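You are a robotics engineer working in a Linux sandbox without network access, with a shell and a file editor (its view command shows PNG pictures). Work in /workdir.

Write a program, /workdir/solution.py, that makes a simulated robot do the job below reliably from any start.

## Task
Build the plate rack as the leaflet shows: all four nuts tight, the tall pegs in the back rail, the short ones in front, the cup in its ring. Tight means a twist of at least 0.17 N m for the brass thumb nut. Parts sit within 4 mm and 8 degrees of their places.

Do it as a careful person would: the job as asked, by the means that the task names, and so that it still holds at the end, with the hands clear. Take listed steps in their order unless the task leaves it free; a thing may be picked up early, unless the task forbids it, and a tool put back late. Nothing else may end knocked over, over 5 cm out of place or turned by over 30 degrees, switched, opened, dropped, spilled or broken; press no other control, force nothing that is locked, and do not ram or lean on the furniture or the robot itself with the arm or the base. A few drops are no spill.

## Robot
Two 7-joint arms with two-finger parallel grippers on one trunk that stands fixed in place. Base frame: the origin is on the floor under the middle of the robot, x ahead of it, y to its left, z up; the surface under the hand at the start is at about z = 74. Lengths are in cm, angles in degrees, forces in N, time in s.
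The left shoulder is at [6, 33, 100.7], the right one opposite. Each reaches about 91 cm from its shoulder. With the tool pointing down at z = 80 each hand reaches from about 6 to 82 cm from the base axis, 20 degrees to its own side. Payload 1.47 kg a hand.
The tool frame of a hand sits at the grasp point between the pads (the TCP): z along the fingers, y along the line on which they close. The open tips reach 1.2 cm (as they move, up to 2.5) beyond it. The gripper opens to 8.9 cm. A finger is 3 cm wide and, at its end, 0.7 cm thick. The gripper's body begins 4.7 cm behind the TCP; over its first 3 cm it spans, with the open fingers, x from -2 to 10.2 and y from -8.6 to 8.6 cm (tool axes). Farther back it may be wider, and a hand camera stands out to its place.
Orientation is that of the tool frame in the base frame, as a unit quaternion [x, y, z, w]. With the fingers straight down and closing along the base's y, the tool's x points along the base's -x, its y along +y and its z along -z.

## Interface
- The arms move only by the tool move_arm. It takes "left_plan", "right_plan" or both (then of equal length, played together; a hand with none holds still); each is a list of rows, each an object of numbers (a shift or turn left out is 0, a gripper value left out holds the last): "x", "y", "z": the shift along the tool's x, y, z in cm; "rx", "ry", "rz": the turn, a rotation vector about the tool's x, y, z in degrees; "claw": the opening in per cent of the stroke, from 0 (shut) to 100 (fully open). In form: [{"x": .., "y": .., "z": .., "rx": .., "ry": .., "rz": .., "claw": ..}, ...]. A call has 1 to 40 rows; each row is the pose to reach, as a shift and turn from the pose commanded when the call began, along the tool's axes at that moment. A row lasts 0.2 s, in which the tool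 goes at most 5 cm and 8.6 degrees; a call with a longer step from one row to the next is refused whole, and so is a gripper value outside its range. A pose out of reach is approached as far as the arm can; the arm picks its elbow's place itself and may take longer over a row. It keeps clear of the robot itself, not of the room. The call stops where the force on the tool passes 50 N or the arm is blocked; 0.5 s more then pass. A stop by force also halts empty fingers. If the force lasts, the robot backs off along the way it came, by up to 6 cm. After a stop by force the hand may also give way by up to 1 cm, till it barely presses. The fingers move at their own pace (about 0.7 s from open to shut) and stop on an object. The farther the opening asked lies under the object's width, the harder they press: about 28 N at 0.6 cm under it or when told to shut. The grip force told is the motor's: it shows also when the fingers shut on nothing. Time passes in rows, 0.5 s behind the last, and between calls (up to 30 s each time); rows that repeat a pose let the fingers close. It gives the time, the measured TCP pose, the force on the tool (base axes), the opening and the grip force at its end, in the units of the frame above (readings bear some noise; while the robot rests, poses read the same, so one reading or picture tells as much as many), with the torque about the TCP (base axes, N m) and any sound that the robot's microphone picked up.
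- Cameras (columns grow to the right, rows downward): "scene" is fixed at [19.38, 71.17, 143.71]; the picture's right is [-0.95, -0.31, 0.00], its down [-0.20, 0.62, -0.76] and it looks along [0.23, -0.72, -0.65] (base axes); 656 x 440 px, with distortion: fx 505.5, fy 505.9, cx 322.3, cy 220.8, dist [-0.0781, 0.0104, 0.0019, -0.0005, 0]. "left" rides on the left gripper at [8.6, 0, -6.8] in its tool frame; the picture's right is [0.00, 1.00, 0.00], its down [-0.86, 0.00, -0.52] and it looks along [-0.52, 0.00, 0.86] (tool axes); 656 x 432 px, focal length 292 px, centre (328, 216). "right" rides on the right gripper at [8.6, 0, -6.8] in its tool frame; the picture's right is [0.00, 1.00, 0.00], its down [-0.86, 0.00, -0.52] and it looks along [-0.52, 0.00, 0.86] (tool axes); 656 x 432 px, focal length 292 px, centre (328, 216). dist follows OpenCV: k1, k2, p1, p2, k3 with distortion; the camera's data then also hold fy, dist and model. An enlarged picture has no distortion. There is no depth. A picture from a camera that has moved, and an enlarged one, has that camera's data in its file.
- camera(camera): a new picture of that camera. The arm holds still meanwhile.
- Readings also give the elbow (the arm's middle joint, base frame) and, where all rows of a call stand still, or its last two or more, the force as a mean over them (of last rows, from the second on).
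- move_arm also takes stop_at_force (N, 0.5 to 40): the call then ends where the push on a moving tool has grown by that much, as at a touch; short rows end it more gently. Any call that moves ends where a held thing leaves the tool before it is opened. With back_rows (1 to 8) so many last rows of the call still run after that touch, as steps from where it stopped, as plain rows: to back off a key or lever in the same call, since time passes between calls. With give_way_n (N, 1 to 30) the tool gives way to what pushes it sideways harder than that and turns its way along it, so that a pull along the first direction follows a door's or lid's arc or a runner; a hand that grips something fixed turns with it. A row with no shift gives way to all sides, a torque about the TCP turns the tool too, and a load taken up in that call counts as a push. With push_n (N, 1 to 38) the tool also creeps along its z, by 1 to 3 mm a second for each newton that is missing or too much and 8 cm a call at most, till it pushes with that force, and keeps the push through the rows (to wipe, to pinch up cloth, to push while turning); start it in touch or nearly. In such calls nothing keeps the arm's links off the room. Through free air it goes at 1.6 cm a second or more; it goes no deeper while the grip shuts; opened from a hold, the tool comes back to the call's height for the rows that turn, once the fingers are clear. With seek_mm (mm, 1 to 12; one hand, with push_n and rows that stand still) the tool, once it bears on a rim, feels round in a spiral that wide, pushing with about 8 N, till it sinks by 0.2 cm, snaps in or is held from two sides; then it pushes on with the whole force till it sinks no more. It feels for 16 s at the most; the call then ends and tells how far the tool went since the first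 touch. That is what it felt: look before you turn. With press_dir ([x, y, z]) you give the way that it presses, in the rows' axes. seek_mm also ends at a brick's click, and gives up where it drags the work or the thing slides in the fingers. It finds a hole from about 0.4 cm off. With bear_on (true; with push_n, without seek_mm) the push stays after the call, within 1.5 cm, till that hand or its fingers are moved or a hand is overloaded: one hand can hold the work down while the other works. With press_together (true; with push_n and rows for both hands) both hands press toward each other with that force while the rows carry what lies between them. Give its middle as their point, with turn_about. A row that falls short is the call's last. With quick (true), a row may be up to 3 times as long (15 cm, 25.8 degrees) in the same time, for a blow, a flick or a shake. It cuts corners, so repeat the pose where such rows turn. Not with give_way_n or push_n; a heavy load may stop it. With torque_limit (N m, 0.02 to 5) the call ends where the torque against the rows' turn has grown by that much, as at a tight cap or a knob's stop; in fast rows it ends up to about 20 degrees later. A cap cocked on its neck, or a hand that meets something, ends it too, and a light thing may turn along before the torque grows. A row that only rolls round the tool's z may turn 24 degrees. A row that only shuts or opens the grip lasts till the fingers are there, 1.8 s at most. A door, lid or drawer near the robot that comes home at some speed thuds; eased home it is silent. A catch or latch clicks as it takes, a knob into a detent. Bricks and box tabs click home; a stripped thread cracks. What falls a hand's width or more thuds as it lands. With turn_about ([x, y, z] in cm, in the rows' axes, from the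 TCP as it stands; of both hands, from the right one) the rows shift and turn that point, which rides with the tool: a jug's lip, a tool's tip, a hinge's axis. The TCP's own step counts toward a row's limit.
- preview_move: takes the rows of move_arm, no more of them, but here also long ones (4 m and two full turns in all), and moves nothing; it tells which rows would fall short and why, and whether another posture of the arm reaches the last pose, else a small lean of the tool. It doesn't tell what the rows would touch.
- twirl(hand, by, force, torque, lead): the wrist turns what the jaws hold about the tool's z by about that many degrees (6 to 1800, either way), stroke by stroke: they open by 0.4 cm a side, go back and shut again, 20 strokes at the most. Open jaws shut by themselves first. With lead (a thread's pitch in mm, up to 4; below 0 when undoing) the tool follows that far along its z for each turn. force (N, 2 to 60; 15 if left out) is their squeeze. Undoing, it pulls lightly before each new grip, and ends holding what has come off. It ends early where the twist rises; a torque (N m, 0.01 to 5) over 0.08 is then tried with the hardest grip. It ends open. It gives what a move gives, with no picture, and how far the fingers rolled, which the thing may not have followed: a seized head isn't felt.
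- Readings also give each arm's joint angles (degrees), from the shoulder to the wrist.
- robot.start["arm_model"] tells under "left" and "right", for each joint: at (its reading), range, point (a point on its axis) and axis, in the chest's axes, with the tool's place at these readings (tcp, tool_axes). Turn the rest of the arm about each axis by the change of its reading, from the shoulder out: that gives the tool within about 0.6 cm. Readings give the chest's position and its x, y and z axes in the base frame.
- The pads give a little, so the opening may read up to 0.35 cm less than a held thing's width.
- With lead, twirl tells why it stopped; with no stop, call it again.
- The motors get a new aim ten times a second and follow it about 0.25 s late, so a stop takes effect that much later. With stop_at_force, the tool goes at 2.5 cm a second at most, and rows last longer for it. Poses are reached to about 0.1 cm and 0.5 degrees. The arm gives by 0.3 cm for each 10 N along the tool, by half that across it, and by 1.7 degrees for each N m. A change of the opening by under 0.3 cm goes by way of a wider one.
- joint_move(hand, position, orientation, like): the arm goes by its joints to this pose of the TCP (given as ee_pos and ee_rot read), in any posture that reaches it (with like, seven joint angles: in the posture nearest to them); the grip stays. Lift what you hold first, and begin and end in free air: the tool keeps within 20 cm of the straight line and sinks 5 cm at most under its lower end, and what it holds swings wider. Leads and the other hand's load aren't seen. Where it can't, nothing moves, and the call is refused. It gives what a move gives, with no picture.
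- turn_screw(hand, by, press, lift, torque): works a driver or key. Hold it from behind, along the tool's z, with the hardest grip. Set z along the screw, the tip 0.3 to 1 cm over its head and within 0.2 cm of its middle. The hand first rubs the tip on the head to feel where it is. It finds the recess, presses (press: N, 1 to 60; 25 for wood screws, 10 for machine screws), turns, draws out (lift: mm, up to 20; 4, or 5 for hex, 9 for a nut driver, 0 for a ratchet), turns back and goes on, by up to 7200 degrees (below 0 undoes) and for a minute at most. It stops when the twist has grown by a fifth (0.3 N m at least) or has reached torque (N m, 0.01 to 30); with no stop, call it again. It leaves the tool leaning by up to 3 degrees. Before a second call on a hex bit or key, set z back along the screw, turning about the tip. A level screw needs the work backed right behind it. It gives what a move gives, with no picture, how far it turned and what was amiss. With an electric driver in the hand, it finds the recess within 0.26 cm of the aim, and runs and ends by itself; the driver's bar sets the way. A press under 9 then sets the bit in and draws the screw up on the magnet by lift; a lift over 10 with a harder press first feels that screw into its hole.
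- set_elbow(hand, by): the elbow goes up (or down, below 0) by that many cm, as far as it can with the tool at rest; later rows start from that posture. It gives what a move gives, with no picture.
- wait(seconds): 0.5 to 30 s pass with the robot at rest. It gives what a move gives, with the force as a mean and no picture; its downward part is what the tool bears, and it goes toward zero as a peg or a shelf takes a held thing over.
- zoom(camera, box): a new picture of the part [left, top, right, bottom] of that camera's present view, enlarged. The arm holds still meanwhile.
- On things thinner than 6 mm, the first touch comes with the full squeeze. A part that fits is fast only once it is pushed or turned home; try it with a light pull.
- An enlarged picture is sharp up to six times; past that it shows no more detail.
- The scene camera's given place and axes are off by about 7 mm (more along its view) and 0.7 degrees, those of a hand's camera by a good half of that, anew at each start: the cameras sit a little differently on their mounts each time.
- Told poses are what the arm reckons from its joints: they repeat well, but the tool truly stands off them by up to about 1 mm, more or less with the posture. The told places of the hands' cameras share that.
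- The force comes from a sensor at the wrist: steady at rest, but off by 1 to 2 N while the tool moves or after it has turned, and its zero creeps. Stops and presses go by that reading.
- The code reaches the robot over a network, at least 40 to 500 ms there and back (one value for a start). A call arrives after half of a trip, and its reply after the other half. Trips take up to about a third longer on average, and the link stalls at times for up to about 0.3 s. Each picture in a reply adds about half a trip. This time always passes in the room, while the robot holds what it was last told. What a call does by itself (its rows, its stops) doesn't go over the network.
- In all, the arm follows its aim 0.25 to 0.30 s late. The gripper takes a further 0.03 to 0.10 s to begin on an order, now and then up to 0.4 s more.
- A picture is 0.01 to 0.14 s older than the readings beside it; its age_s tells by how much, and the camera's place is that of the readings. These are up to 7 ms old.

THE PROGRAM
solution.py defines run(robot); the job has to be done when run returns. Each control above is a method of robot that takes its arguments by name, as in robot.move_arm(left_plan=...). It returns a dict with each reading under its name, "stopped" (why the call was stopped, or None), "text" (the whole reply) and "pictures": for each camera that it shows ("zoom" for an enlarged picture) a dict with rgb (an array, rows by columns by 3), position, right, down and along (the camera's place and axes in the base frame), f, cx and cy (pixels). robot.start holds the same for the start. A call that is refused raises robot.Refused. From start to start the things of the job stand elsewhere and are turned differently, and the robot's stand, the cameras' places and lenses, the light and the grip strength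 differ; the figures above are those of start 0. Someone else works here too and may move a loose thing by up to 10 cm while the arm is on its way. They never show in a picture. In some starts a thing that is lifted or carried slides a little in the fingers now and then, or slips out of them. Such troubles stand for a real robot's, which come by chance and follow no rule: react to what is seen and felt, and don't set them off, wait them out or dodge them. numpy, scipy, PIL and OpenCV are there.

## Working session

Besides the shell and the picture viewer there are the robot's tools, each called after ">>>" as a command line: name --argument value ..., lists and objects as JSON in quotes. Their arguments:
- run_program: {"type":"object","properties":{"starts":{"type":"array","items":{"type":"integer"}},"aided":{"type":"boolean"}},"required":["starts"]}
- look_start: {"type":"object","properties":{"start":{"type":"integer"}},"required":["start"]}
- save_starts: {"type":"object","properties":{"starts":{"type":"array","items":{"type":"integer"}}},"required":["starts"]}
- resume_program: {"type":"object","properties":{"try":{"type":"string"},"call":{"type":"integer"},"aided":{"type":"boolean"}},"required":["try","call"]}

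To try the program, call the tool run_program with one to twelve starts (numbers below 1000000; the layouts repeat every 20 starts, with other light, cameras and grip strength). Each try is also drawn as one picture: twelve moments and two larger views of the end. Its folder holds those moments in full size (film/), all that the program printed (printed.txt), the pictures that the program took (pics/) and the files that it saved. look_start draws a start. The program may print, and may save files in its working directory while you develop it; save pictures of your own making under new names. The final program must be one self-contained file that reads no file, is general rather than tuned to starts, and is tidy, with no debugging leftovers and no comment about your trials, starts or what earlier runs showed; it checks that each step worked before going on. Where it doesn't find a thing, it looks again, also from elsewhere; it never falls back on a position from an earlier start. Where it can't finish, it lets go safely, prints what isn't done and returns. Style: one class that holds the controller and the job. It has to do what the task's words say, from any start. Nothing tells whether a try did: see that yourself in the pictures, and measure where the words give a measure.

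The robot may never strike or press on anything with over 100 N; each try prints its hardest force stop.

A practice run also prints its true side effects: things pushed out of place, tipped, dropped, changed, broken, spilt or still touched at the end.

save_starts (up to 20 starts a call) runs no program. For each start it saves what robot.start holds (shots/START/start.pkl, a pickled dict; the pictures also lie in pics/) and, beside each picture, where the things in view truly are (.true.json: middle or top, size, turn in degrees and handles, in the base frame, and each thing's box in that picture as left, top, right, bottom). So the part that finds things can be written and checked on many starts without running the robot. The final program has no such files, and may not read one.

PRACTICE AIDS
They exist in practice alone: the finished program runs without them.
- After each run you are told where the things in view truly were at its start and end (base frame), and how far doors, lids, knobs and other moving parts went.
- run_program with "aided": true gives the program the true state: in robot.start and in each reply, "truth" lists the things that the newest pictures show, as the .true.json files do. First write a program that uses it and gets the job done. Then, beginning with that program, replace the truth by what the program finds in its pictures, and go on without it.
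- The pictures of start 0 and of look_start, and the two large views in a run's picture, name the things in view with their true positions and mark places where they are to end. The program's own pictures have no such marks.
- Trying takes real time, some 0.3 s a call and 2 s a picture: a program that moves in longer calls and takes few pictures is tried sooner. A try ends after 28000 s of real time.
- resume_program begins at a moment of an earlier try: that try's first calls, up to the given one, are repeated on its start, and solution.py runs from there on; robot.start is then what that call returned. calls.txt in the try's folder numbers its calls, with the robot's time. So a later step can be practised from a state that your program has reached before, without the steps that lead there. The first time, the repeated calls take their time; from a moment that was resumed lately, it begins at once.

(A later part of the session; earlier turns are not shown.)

>>> run_program --starts '[40,42,45,47,48,49,50,52,53]' --aided true

```text
start 40: the program ran to its end; ended at 1253 s after 586 calls; force stops 0; side effects: none; picture: runs/013_start40/film.png
truly, at the start (base frame, cm): blue drip board middle [52.7, 5.8, 76.8], turned -91.0 degrees; notched bearer middle [48.7, 28.8, 75.0], turned -96.0 degrees; peg rail middle [30.4, 6.2, 75.0], turned -87.0 degrees; notched bearer middle [55.9, 35.2, 75.0], turned -91.0 degrees; peg rail middle [36.8, 6.2, 75.0], turned -83.0 degrees; short peg middle [59.7, -24.4, 77.9], turned -83.0 degrees; short peg middle [56.1, -24.8, 77.9], turned -83.0 degrees; short peg middle [52.6, -25.3, 77.9], turned -83.0 degrees; short peg middle [49.0, -25.7, 77.9], turned -83.0 degrees; short peg middle [45.4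, -26.1, 77.9], turned -83.0 degrees; tall peg middle [60.4, -29.9, 80.1], turned -83.0 degrees; tall peg middle [56.8, -30.4, 80.1], turned -83.0 degrees; tall peg middle [53.2, -30.8, 80.1], turned -83.0 degrees; tall peg middle [49.7, -31.2, 80.1], turned -83.0 degrees; tall peg middle [46.1, -31.7, 80.1], turned -83.0 degrees; cutlery cup middle [34.3, 32.9, 78.5], turned -77.0 degrees
truly, at the end (base frame, cm): blue drip board middle [52.7, 5.8, 76.8], turned -91.0 degrees; notched bearer middle [52.6, -1.4, 76.2], turned -91.0 degrees; peg rail middle [57.0, 9.8, 77.4], turned -91.0 degrees; notched bearer middle [52.9, 21.0, 76.2], turned -91.0 degrees; peg rail middle [48.5, 9.9, 77.4], turned -91.0 degrees; short peg middle [48.4, 3.2, 80.3], turned -78.0 degrees; short peg middle [48.5, 6.5, 80.3], turned 2.0 degrees; short peg middle [48.5, 9.9, 80.3], turned 0.0 degrees; short peg middle [48.6, 13.3, 80.3], turned -1.0 degrees; short peg middle [48.6, 16.7, 80.3], turned 2.0 degrees; tall peg middle [56.8, 3.0, 82.5], turned 0.0 degrees; tall peg middle [56.9, 6.4, 82.5], turned -1.0 degrees; tall peg middle [56.9, 9.8, 82.5], turned -1.0 degrees; tall peg middle [57.0, 16.6, 82.5], turned -106.0 degrees; cutlery cup middle [52.5, -7.7, 79.7], turned -48.0 degrees; brass thumb nut middle [48.7, 21.1, 79.1], turned -127.0 degrees

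start 42: the program ran to its end; ended at 255 s after 126 calls; force stops 0; side effects: none; picture: runs/013_start42/film.png
truly, at the start (base frame, cm): blue drip board middle [60.6, 23.2, 76.8], turned -86.0 degrees; notched bearer middle [59.8, 51.2, 75.0], turned -79.0 degrees; peg rail middle [42.7, 24.4, 75.0], turned -83.0 degrees; notched bearer middle [43.5, 57.5, 75.0], turned -63.0 degrees; peg rail middle [48.3, 23.1, 75.0], turned -90.0 degrees; short peg middle [75.2, -2.7, 77.9], turned -90.0 degrees; short peg middle [71.6, -2.7, 77.9], turned -90.0 degrees; short peg middle [68.0, -2.7, 77.9], turned -90.0 degrees; short peg middle [64.4, -2.7, 77.9], turned -90.0 degrees; short peg middle [60.8, -2.7, 77.9], turned -90.0 degrees; tall peg middle [75.2, -8.3, 80.1], turned -90.0 degrees; tall peg middle [71.6, -8.3, 80.1], turned -90.0 degrees; tall peg middle [68.0, -8.3, 80.1], turned -90.0 degrees; tall peg middle [64.4, -8.3, 80.1], turned -90.0 degrees; tall peg middle [60.8, -8.3, 80.1], turned -90.0 degrees; cutlery cup middle [46.5, 46.3, 78.5], turned -103.0 degrees
truly, at the end (base frame, cm): blue drip board middle [63.5, 18.5, 76.8], turned -83.0 degrees; notched bearer middle [61.6, 33.6, 76.2], turned -84.0 degrees; peg rail middle [67.2, 23.0, 77.4], turned -83.0 degrees; notched bearer middle [64.5, 11.4, 76.2], turned -83.0 degrees; peg rail middle [58.1, 21.9, 78.0], turned -86.0 degrees; short peg middle [75.2, -2.7, 77.9], turned -90.0 degrees; short peg middle [71.6, -2.7, 77.9], turned -90.0 degrees; short peg middle [68.0, -2.7, 77.9], turned -90.0 degrees; short peg middle [64.4, -2.7, 77.9], turned -90.0 degrees; short peg middle [60.8, -2.7, 77.9], turned -90.0 degrees; tall peg middle [75.2, -8.3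, 80.1], turned -90.0 degrees; tall peg middle [71.6, -8.3, 80.1], turned -90.0 degrees; tall peg middle [68.0, -8.3, 80.1], turned -90.0 degrees; tall peg middle [64.4, -8.3, 80.1], turned -90.0 degrees; tall peg middle [60.8, -8.3, 80.1], turned -90.0 degrees; cutlery cup middle [46.5, 46.3, 78.5], turned -103.0 degrees
Trying again: the rail slipped out of the fingers.
Stopped: no rail is to be seen. Not done: rail, nut, nut, nut, nut, tall peg, tall peg, tall peg, tall peg, tall peg, short peg, short peg, short peg, short peg, short peg, cup

start 45: the program ran to its end; ended at 1151 s after 614 calls; force stops 0; side effects: none; picture: runs/013_start45/film.png
truly, at the start (base frame, cm): blue drip board middle [46.4, 15.5, 76.8], turned -95.0 degrees; notched bearer middle [48.1, 37.4, 75.0], turned -90.0 degrees; peg rail middle [26.5, 13.5, 75.0], turned -83.0 degrees; notched bearer middle [53.8, 45.6, 75.0], turned -89.0 degrees; peg rail middle [33.3, 13.1, 75.0], turned -90.0 degrees; short peg middle [51.6, -11.6, 77.9], turned -101.0 degrees; short peg middle [48.1, -10.9, 77.9], turned -101.0 degrees; short peg middle [44.5, -10.2, 77.9], turned -101.0 degrees; short peg middle [41.0, -9.5, 77.9], turned -101.0 degrees; short peg middle [37.5, -8.8, 77.9], turned -101.0 degrees; tall peg middle [50.5, -17.1, 80.1], turned -101.0 degrees; tall peg middle [47.0, -16.4, 80.1], turned -101.0 degrees; tall peg middle [43.5, -15.7, 80.1], turned -101.0 degrees; tall peg middle [39.9, -15.0, 80.1], turned -101.0 degrees; tall peg middle [36.4, -14.3, 80.1], turned -101.0 degrees; cutlery cup middle [30.4, 41.6, 78.5], turned -119.0 degrees
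truly, at the end (base frame, cm): blue drip board middle [46.2, 15.6, 76.8], turned -96.0 degrees; notched bearer middle [45.4, 8.5, 76.2], turned -96.0 degrees; peg rail middle [50.8, 19.1, 77.4], turned -96.0 degrees; notched bearer middle [47.8, 30.7, 76.2], turned -96.0 degrees; peg rail middle [42.4, 20.1, 77.4], turned -96.0 degrees; short peg middle [41.7, 13.3, 80.3], turned -156.0 degrees; short peg middle [42.1, 16.7, 80.3], turned -177.0 degrees; short peg middle [42.4, 20.1, 80.3], turned 174.0 degrees; short peg middle [42.8, 23.5, 80.3], turned 174.0 degrees; short peg middle [43.2, 26.8, 80.3], turned 174.0 degrees; tall peg middle [50.0, 12.4, 82.5], turned -141.0 degrees; tall peg middle [50.4, 15.7, 82.5], turned 174.0 degrees; tall peg middle [50.8, 19.1, 82.5], turned -176.0 degrees; tall peg middle [51.1, 22.5, 82.5], turned 174.0 degrees; tall peg middle [51.5, 25.9, 82.5], turned 174.0 degrees; cutlery cup middle [44.8, 2.1, 79.7], turned -140.0 degrees

start 47: the program ran to its end; ended at 235 s after 128 calls; force stops 0; side effects: none; picture: runs/013_start47/film.png
truly, at the start (base frame, cm): blue drip board middle [47.9, 7.4, 76.8], turned -89.0 degrees; notched bearer middle [60.1, 37.0, 75.0], turned 113.0 degrees; peg rail middle [27.8, 9.4, 75.0], turned -88.0 degrees; notched bearer middle [43.3, 35.1, 75.0], turned -18.0 degrees; peg rail middle [35.0, 10.9, 75.0], turned -88.0 degrees; short peg middle [50.5, -18.1, 77.9], turned -96.0 degrees; short peg middle [46.9, -17.7, 77.9], turned -96.0 degrees; short peg middle [43.4, -17.3, 77.9], turned -96.0 degrees; short peg middle [39.8, -16.9, 77.9], turned -96.0 degrees; short peg middle [36.2, -16.5, 77.9], turned -96.0 degrees; tall peg middle [49.9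, -23.6, 80.1], turned -96.0 degrees; tall peg middle [46.3, -23.2, 80.1], turned -96.0 degrees; tall peg middle [42.7, -22.8, 80.1], turned -96.0 degrees; tall peg middle [39.2, -22.4, 80.1], turned -96.0 degrees; tall peg middle [35.6, -22.0, 80.1], turned -96.0 degrees; cutlery cup middle [29.6, 31.5, 78.5], turned 63.0 degrees
truly, at the end (base frame, cm): blue drip board middle [50.0, 3.4, 76.8], turned -88.0 degrees; notched bearer middle [49.6, 18.6, 76.2], turned 91.0 degrees; peg rail middle [54.1, 7.5, 77.4], turned -88.0 degrees; notched bearer middle [50.3, -3.7, 76.2], turned -88.0 degrees; peg rail middle [45.2, 7.4, 79.1], turned -91.0 degrees; short peg middle [50.5, -18.1, 77.9], turned -96.0 degrees; short peg middle [46.9, -17.7, 77.9], turned -96.0 degrees; short peg middle [43.4, -17.3, 77.9], turned -96.0 degrees; short peg middle [39.8, -16.9, 77.9], turned -96.0 degrees; short peg middle [36.2, -16.5, 77.9], turned -96.0 degrees; tall peg middle [49.9, -23.6, 80.1], turned -96.0 degrees; tall peg middle [46.3, -23.2, 80.1], turned -96.0 degrees; tall peg middle [42.7, -22.8, 80.1], turned -96.0 degrees; tall peg middle [39.2, -22.4, 80.1], turned -96.0 degrees; tall peg middle [35.6, -22.0, 80.1], turned -96.0 degrees; cutlery cup middle [29.6, 31.5, 78.5], turned 63.0 degrees
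Trying again: the rail slipped out of the fingers.
Stopped: no rail is to be seen. Not done: rail, nut, nut, nut, nut, tall peg, tall peg, tall peg, tall peg, tall peg, short peg, short peg, short peg, short peg, short peg, cup

start 48: the program ran to its end; ended at 1370 s after 635 calls; force stops 0; side effects: none; picture: runs/013_start48/film.png
truly, at the start (base frame, cm): blue drip board middle [57.4, 20.4, 76.8], turned -87.0 degrees; notched bearer middle [56.9, 42.8, 75.0], turned -81.0 degrees; peg rail middle [35.7, 21.6, 75.0], turned -88.0 degrees; notched bearer middle [55.7, 50.2, 75.0], turned 93.0 degrees; peg rail middle [43.7, 16.7, 75.0], turned -85.0 degrees; short peg middle [59.1, -6.7, 77.9], turned -67.0 degrees; short peg middle [55.8, -8.1, 77.9], turned -67.0 degrees; short peg middle [52.5, -9.5, 77.9], turned -67.0 degrees; short peg middle [49.2, -10.9, 77.9], turned -67.0 degrees; short peg middle [45.9, -12.4, 77.9], turned -67.0 degrees; tall peg middle [61.3, -11.8, 80.1], turned -67.0 degrees; tall peg middle [58.0, -13.2, 80.1], turned -67.0 degrees; tall peg middle [54.7, -14.7, 80.1], turned -67.0 degrees; tall peg middle [51.4, -16.1, 80.1], turned -67.0 degrees; tall peg middle [48.1, -17.5, 80.1], turned -67.0 degrees; cutlery cup middle [44.6, 43.5, 78.5], turned -97.0 degrees
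truly, at the end (base frame, cm): blue drip board middle [57.1, 20.3, 76.8], turned -88.0 degrees; notched bearer middle [57.4, 13.1, 76.2], turned -88.0 degrees; peg rail middle [61.2, 24.3, 77.4], turned -88.0 degrees; notched bearer middle [56.6, 35.4, 76.2], turned 92.0 degrees; peg rail middle [52.8, 24.1, 77.4], turned -88.0 degrees; short peg middle [53.0, 17.2, 80.3], turned -118.0 degrees; short peg middle [52.9, 20.7, 80.3], turned -178.0 degrees; short peg middle [52.8, 24.0, 80.3], turned -178.0 degrees; short peg middle [52.7, 27.5, 80.3], turned 2.0 degrees; short peg middle [52.6, 30.9, 80.3], turned 1.0 degrees; tall peg middle [61.4, 17.5, 82.5], turned -118.0 degrees; tall peg middle [61.3, 20.9, 82.5], turned -163.0 degrees; tall peg middle [61.2, 24.3, 82.5], turned -163.0 degrees; tall peg middle [61.1, 27.7, 82.5], turned -163.0 degrees; tall peg middle [60.9, 31.1, 82.5], turned 2.0 degrees; cutlery cup middle [57.6, 6.7, 79.7], turned 175.0 degrees

start 49: the program ran to its end; ended at 1103 s after 571 calls; force stops 0; side effects: none; picture: runs/013_start49/film.png
truly, at the start (base frame, cm): blue drip board middle [54.9, 16.3, 76.8], turned -91.0 degrees; notched bearer middle [55.2, 38.6, 75.0], turned -85.0 degrees; peg rail middle [38.8, 15.0, 75.0], turned -89.0 degrees; notched bearer middle [42.6, 46.1, 75.0], turned -115.0 degrees; peg rail middle [43.4, 11.5, 75.0], turned -89.0 degrees; short peg middle [67.5, -17.6, 77.9], turned -119.0 degrees; short peg middle [64.4, -15.9, 77.9], turned -119.0 degrees; short peg middle [61.2, -14.1, 77.9], turned -119.0 degrees; short peg middle [58.1, -12.4, 77.9], turned -119.0 degrees; short peg middle [55.0, -10.6, 77.9], turned -119.0 degrees; tall peg middle [64.8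, -22.5, 80.1], turned -119.0 degrees; tall peg middle [61.7, -20.8, 80.1], turned -119.0 degrees; tall peg middle [58.5, -19.0, 80.1], turned -119.0 degrees; tall peg middle [55.4, -17.3, 80.1], turned -119.0 degrees; tall peg middle [52.2, -15.5, 80.1], turned -119.0 degrees; cutlery cup middle [38.2, 36.0, 78.5], turned -120.0 degrees
truly, at the end (base frame, cm): blue drip board middle [54.6, 16.5, 76.8], turned -91.0 degrees; notched bearer middle [54.9, 31.7, 76.2], turned -91.0 degrees; peg rail middle [58.9, 20.4, 77.4], turned -91.0 degrees; notched bearer middle [54.5, 9.3, 76.2], turned -91.0 degrees; peg rail middle [50.5, 20.6, 77.4], turned -91.0 degrees; short peg middle [50.3, 13.9, 80.3], turned -77.0 degrees; short peg middle [50.4, 17.2, 80.3], turned -1.0 degrees; short peg middle [50.5, 20.6, 80.3], turned 178.0 degrees; short peg middle [50.6, 24.0, 80.3], turned 179.0 degrees; short peg middle [50.6, 27.4, 80.3], turned -152.0 degrees; tall peg middle [58.7, 13.6, 82.5], turned -32.0 degrees; tall peg middle [58.8, 17.0, 82.5], turned -160.0 degrees; tall peg middle [58.9, 20.4, 82.5], turned 179.0 degrees; tall peg middle [59.0, 23.8, 82.5], turned 179.0 degrees; tall peg middle [59.0, 27.2, 82.5], turned 179.0 degrees; cutlery cup middle [54.4, 3.0, 79.7], turned 149.0 degrees

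start 50: the program ran to its end; ended at 1104 s after 580 calls; force stops 0; side effects: none; picture: runs/013_start50/film.png
truly, at the start (base frame, cm): blue drip board middle [57.3, 2.0, 76.8], turned -91.0 degrees; notched bearer middle [56.1, 26.6, 75.0], turned -98.0 degrees; peg rail middle [34.6, -1.3, 75.0], turned -91.0 degrees; notched bearer middle [62.8, 34.5, 75.0], turned -92.0 degrees; peg rail middle [43.4, 6.3, 75.0], turned -76.0 degrees; short peg middle [66.9, -26.8, 77.9], turned -105.0 degrees; short peg middle [63.4, -25.9, 77.9], turned -105.0 degrees; short peg middle [59.9, -25.0, 77.9], turned -105.0 degrees; short peg middle [56.4, -24.1, 77.9], turned -105.0 degrees; short peg middle [52.9, -23.2, 77.9], turned -105.0 degrees; tall peg middle [65.5, -32.2, 80.1], turned -105.0 degrees; tall peg middle [62.0, -31.3, 80.1], turned -105.0 degrees; tall peg middle [58.5, -30.4, 80.1], turned -105.0 degrees; tall peg middle [55.0, -29.5, 80.1], turned -105.0 degrees; tall peg middle [51.5, -28.6, 80.1], turned -105.0 degrees; cutlery cup middle [41.0, 28.7, 78.5], turned 18.0 degrees
truly, at the end (base frame, cm): blue drip board middle [57.1, 2.0, 76.8], turned -91.0 degrees; notched bearer middle [57.0, -5.2, 76.2], turned -92.0 degrees; peg rail middle [53.0, 6.1, 77.4], turned -91.0 degrees; notched bearer middle [57.5, 17.2, 76.2], turned -91.0 degrees; peg rail middle [61.4, 5.9, 77.4], turned -91.0 degrees; short peg middle [52.9, -0.7, 80.3], turned 58.0 degrees; short peg middle [53.0, 2.7, 80.3], turned -1.0 degrees; short peg middle [53.1, 6.1, 80.3], turned 10.0 degrees; short peg middle [53.1, 9.5, 80.3], turned 10.0 degrees; short peg middle [53.2, 12.9, 80.3], turned 0.0 degrees; tall peg middle [61.3,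 -0.9, 82.5], turned -1.0 degrees; tall peg middle [61.3, 2.5, 82.5], turned -1.0 degrees; tall peg middle [61.4, 5.9, 82.5], turned -1.0 degrees; tall peg middle [61.5, 9.3, 82.5], turned -1.0 degrees; tall peg middle [61.6, 12.7, 82.5], turned -31.0 degrees; cutlery cup middle [56.8, -11.5, 79.7], turned 47.0 degrees

start 52: the program ran to its end; ended at 1164 s after 573 calls; force stops 0; side effects: none; picture: runs/013_start52/film.png
truly, at the start (base frame, cm): blue drip board middle [60.1, 10.0, 76.8], turned -88.0 degrees; notched bearer middle [74.4, 41.0, 75.0], turned 85.0 degrees; peg rail middle [40.5, 7.4, 75.0], turned -95.0 degrees; notched bearer middle [59.8, 34.5, 75.0], turned 79.0 degrees; peg rail middle [48.4, 8.4, 75.0], turned -91.0 degrees; short peg middle [68.5, -21.1, 77.9], turned -112.0 degrees; short peg middle [65.2, -19.7, 77.9], turned -112.0 degrees; short peg middle [61.9, -18.3, 77.9], turned -112.0 degrees; short peg middle [58.6, -17.0, 77.9], turned -112.0 degrees; short peg middle [55.2, -15.6, 77.9], turned -112.0 degrees; tall peg middle [66.4, -26.3, 80.1], turned -112.0 degrees; tall peg middle [63.1, -24.9, 80.1], turned -112.0 degrees; tall peg middle [59.8, -23.5, 80.1], turned -112.0 degrees; tall peg middle [56.4, -22.2, 80.1], turned -112.0 degrees; tall peg middle [53.1, -20.8, 80.1], turned -112.0 degrees; cutlery cup middle [45.4, 32.4, 78.5], turned 142.0 degrees
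truly, at the end (base frame, cm): blue drip board middle [59.6, 10.2, 76.8], turned -87.0 degrees; notched bearer middle [58.7, 25.4, 76.2], turned 94.0 degrees; peg rail middle [63.6, 14.5, 77.4], turned -87.0 degrees; notched bearer middle [60.1, 3.0, 76.2], turned 93.0 degrees; peg rail middle [55.2, 14.0, 77.4], turned -87.0 degrees; short peg middle [55.6, 7.2, 80.3], turned -42.0 degrees; short peg middle [55.4, 10.6, 80.3], turned 3.0 degrees; short peg middle [55.2, 14.0, 80.3], turned 3.0 degrees; short peg middle [55.0, 17.4, 80.3], turned -177.0 degrees; short peg middle [54.8, 20.8, 80.3], turned -177.0 degrees; tall peg middle [64.0, 7.7, 82.5], turned 3.0 degrees; tall peg middle [63.8, 11.1, 82.5], turned 4.0 degrees; tall peg middle [63.6, 14.5, 82.5], turned -163.0 degrees; tall peg middle [63.4, 17.9, 82.5], turned -158.0 degrees; tall peg middle [63.2, 21.3, 82.5], turned -177.0 degrees; cutlery cup middle [60.4, -3.4, 79.7], turned 55.0 degrees

start 53: the program ran to its end; ended at 1162 s after 600 calls; force stops 0; side effects: none; picture: runs/013_start53/film.png
truly, at the start (base frame, cm): blue drip board middle [55.5, 13.2, 76.8], turned -87.0 degrees; notched bearer middle [57.1, 36.1, 75.0], turned 90.0 degrees; peg rail middle [37.3, 16.7, 75.0], turned -94.0 degrees; notched bearer middle [66.9, 47.9, 75.0], turned -83.0 degrees; peg rail middle [42.9, 19.8, 75.0], turned -94.0 degrees; short peg middle [67.7, -15.9, 77.9], turned -109.0 degrees; short peg middle [64.3, -14.8, 77.9], turned -109.0 degrees; short peg middle [60.9, -13.6, 77.9], turned -109.0 degrees; short peg middle [57.5, -12.4, 77.9], turned -109.0 degrees; short peg middle [54.1, -11.2, 77.9], turned -109.0 degrees; tall peg middle [65.9, -21.2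, 80.1], turned -109.0 degrees; tall peg middle [62.5, -20.1, 80.1], turned -109.0 degrees; tall peg middle [59.1, -18.9, 80.1], turned -109.0 degrees; tall peg middle [55.7, -17.7, 80.1], turned -109.0 degrees; tall peg middle [52.3, -16.5, 80.1], turned -109.0 degrees; cutlery cup middle [41.4, 41.0, 78.5], turned 16.0 degrees
truly, at the end (base frame, cm): blue drip board middle [55.5, 13.3, 76.8], turned -87.0 degrees; notched bearer middle [55.8, 6.2, 76.2], turned 93.0 degrees; peg rail middle [59.4, 17.6, 77.4], turned -87.0 degrees; notched bearer middle [54.7, 28.5, 76.2], turned -87.0 degrees; peg rail middle [51.1, 17.2, 77.4], turned -87.0 degrees; short peg middle [51.5, 10.4, 80.3], turned -57.0 degrees; short peg middle [51.3, 13.8, 80.3], turned 18.0 degrees; short peg middle [51.1, 17.2, 80.3], turned -177.0 degrees; short peg middle [51.0, 20.6, 80.3], turned -176.0 degrees; short peg middle [50.8, 24.0, 80.3], turned -177.0 degrees; tall peg middle [59.8, 10.8, 82.5], turned 26.0 degrees; tall peg middle [59.6, 14.2, 82.5], turned -177.0 degrees; tall peg middle [59.4, 17.6, 82.5], turned -177.0 degrees; tall peg middle [59.3, 21.0, 82.5], turned -177.0 degrees; tall peg middle [59.1, 24.4, 82.5], turned -178.0 degrees; cutlery cup middle [56.2, -0.2, 79.7], turned -72.0 degrees
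```

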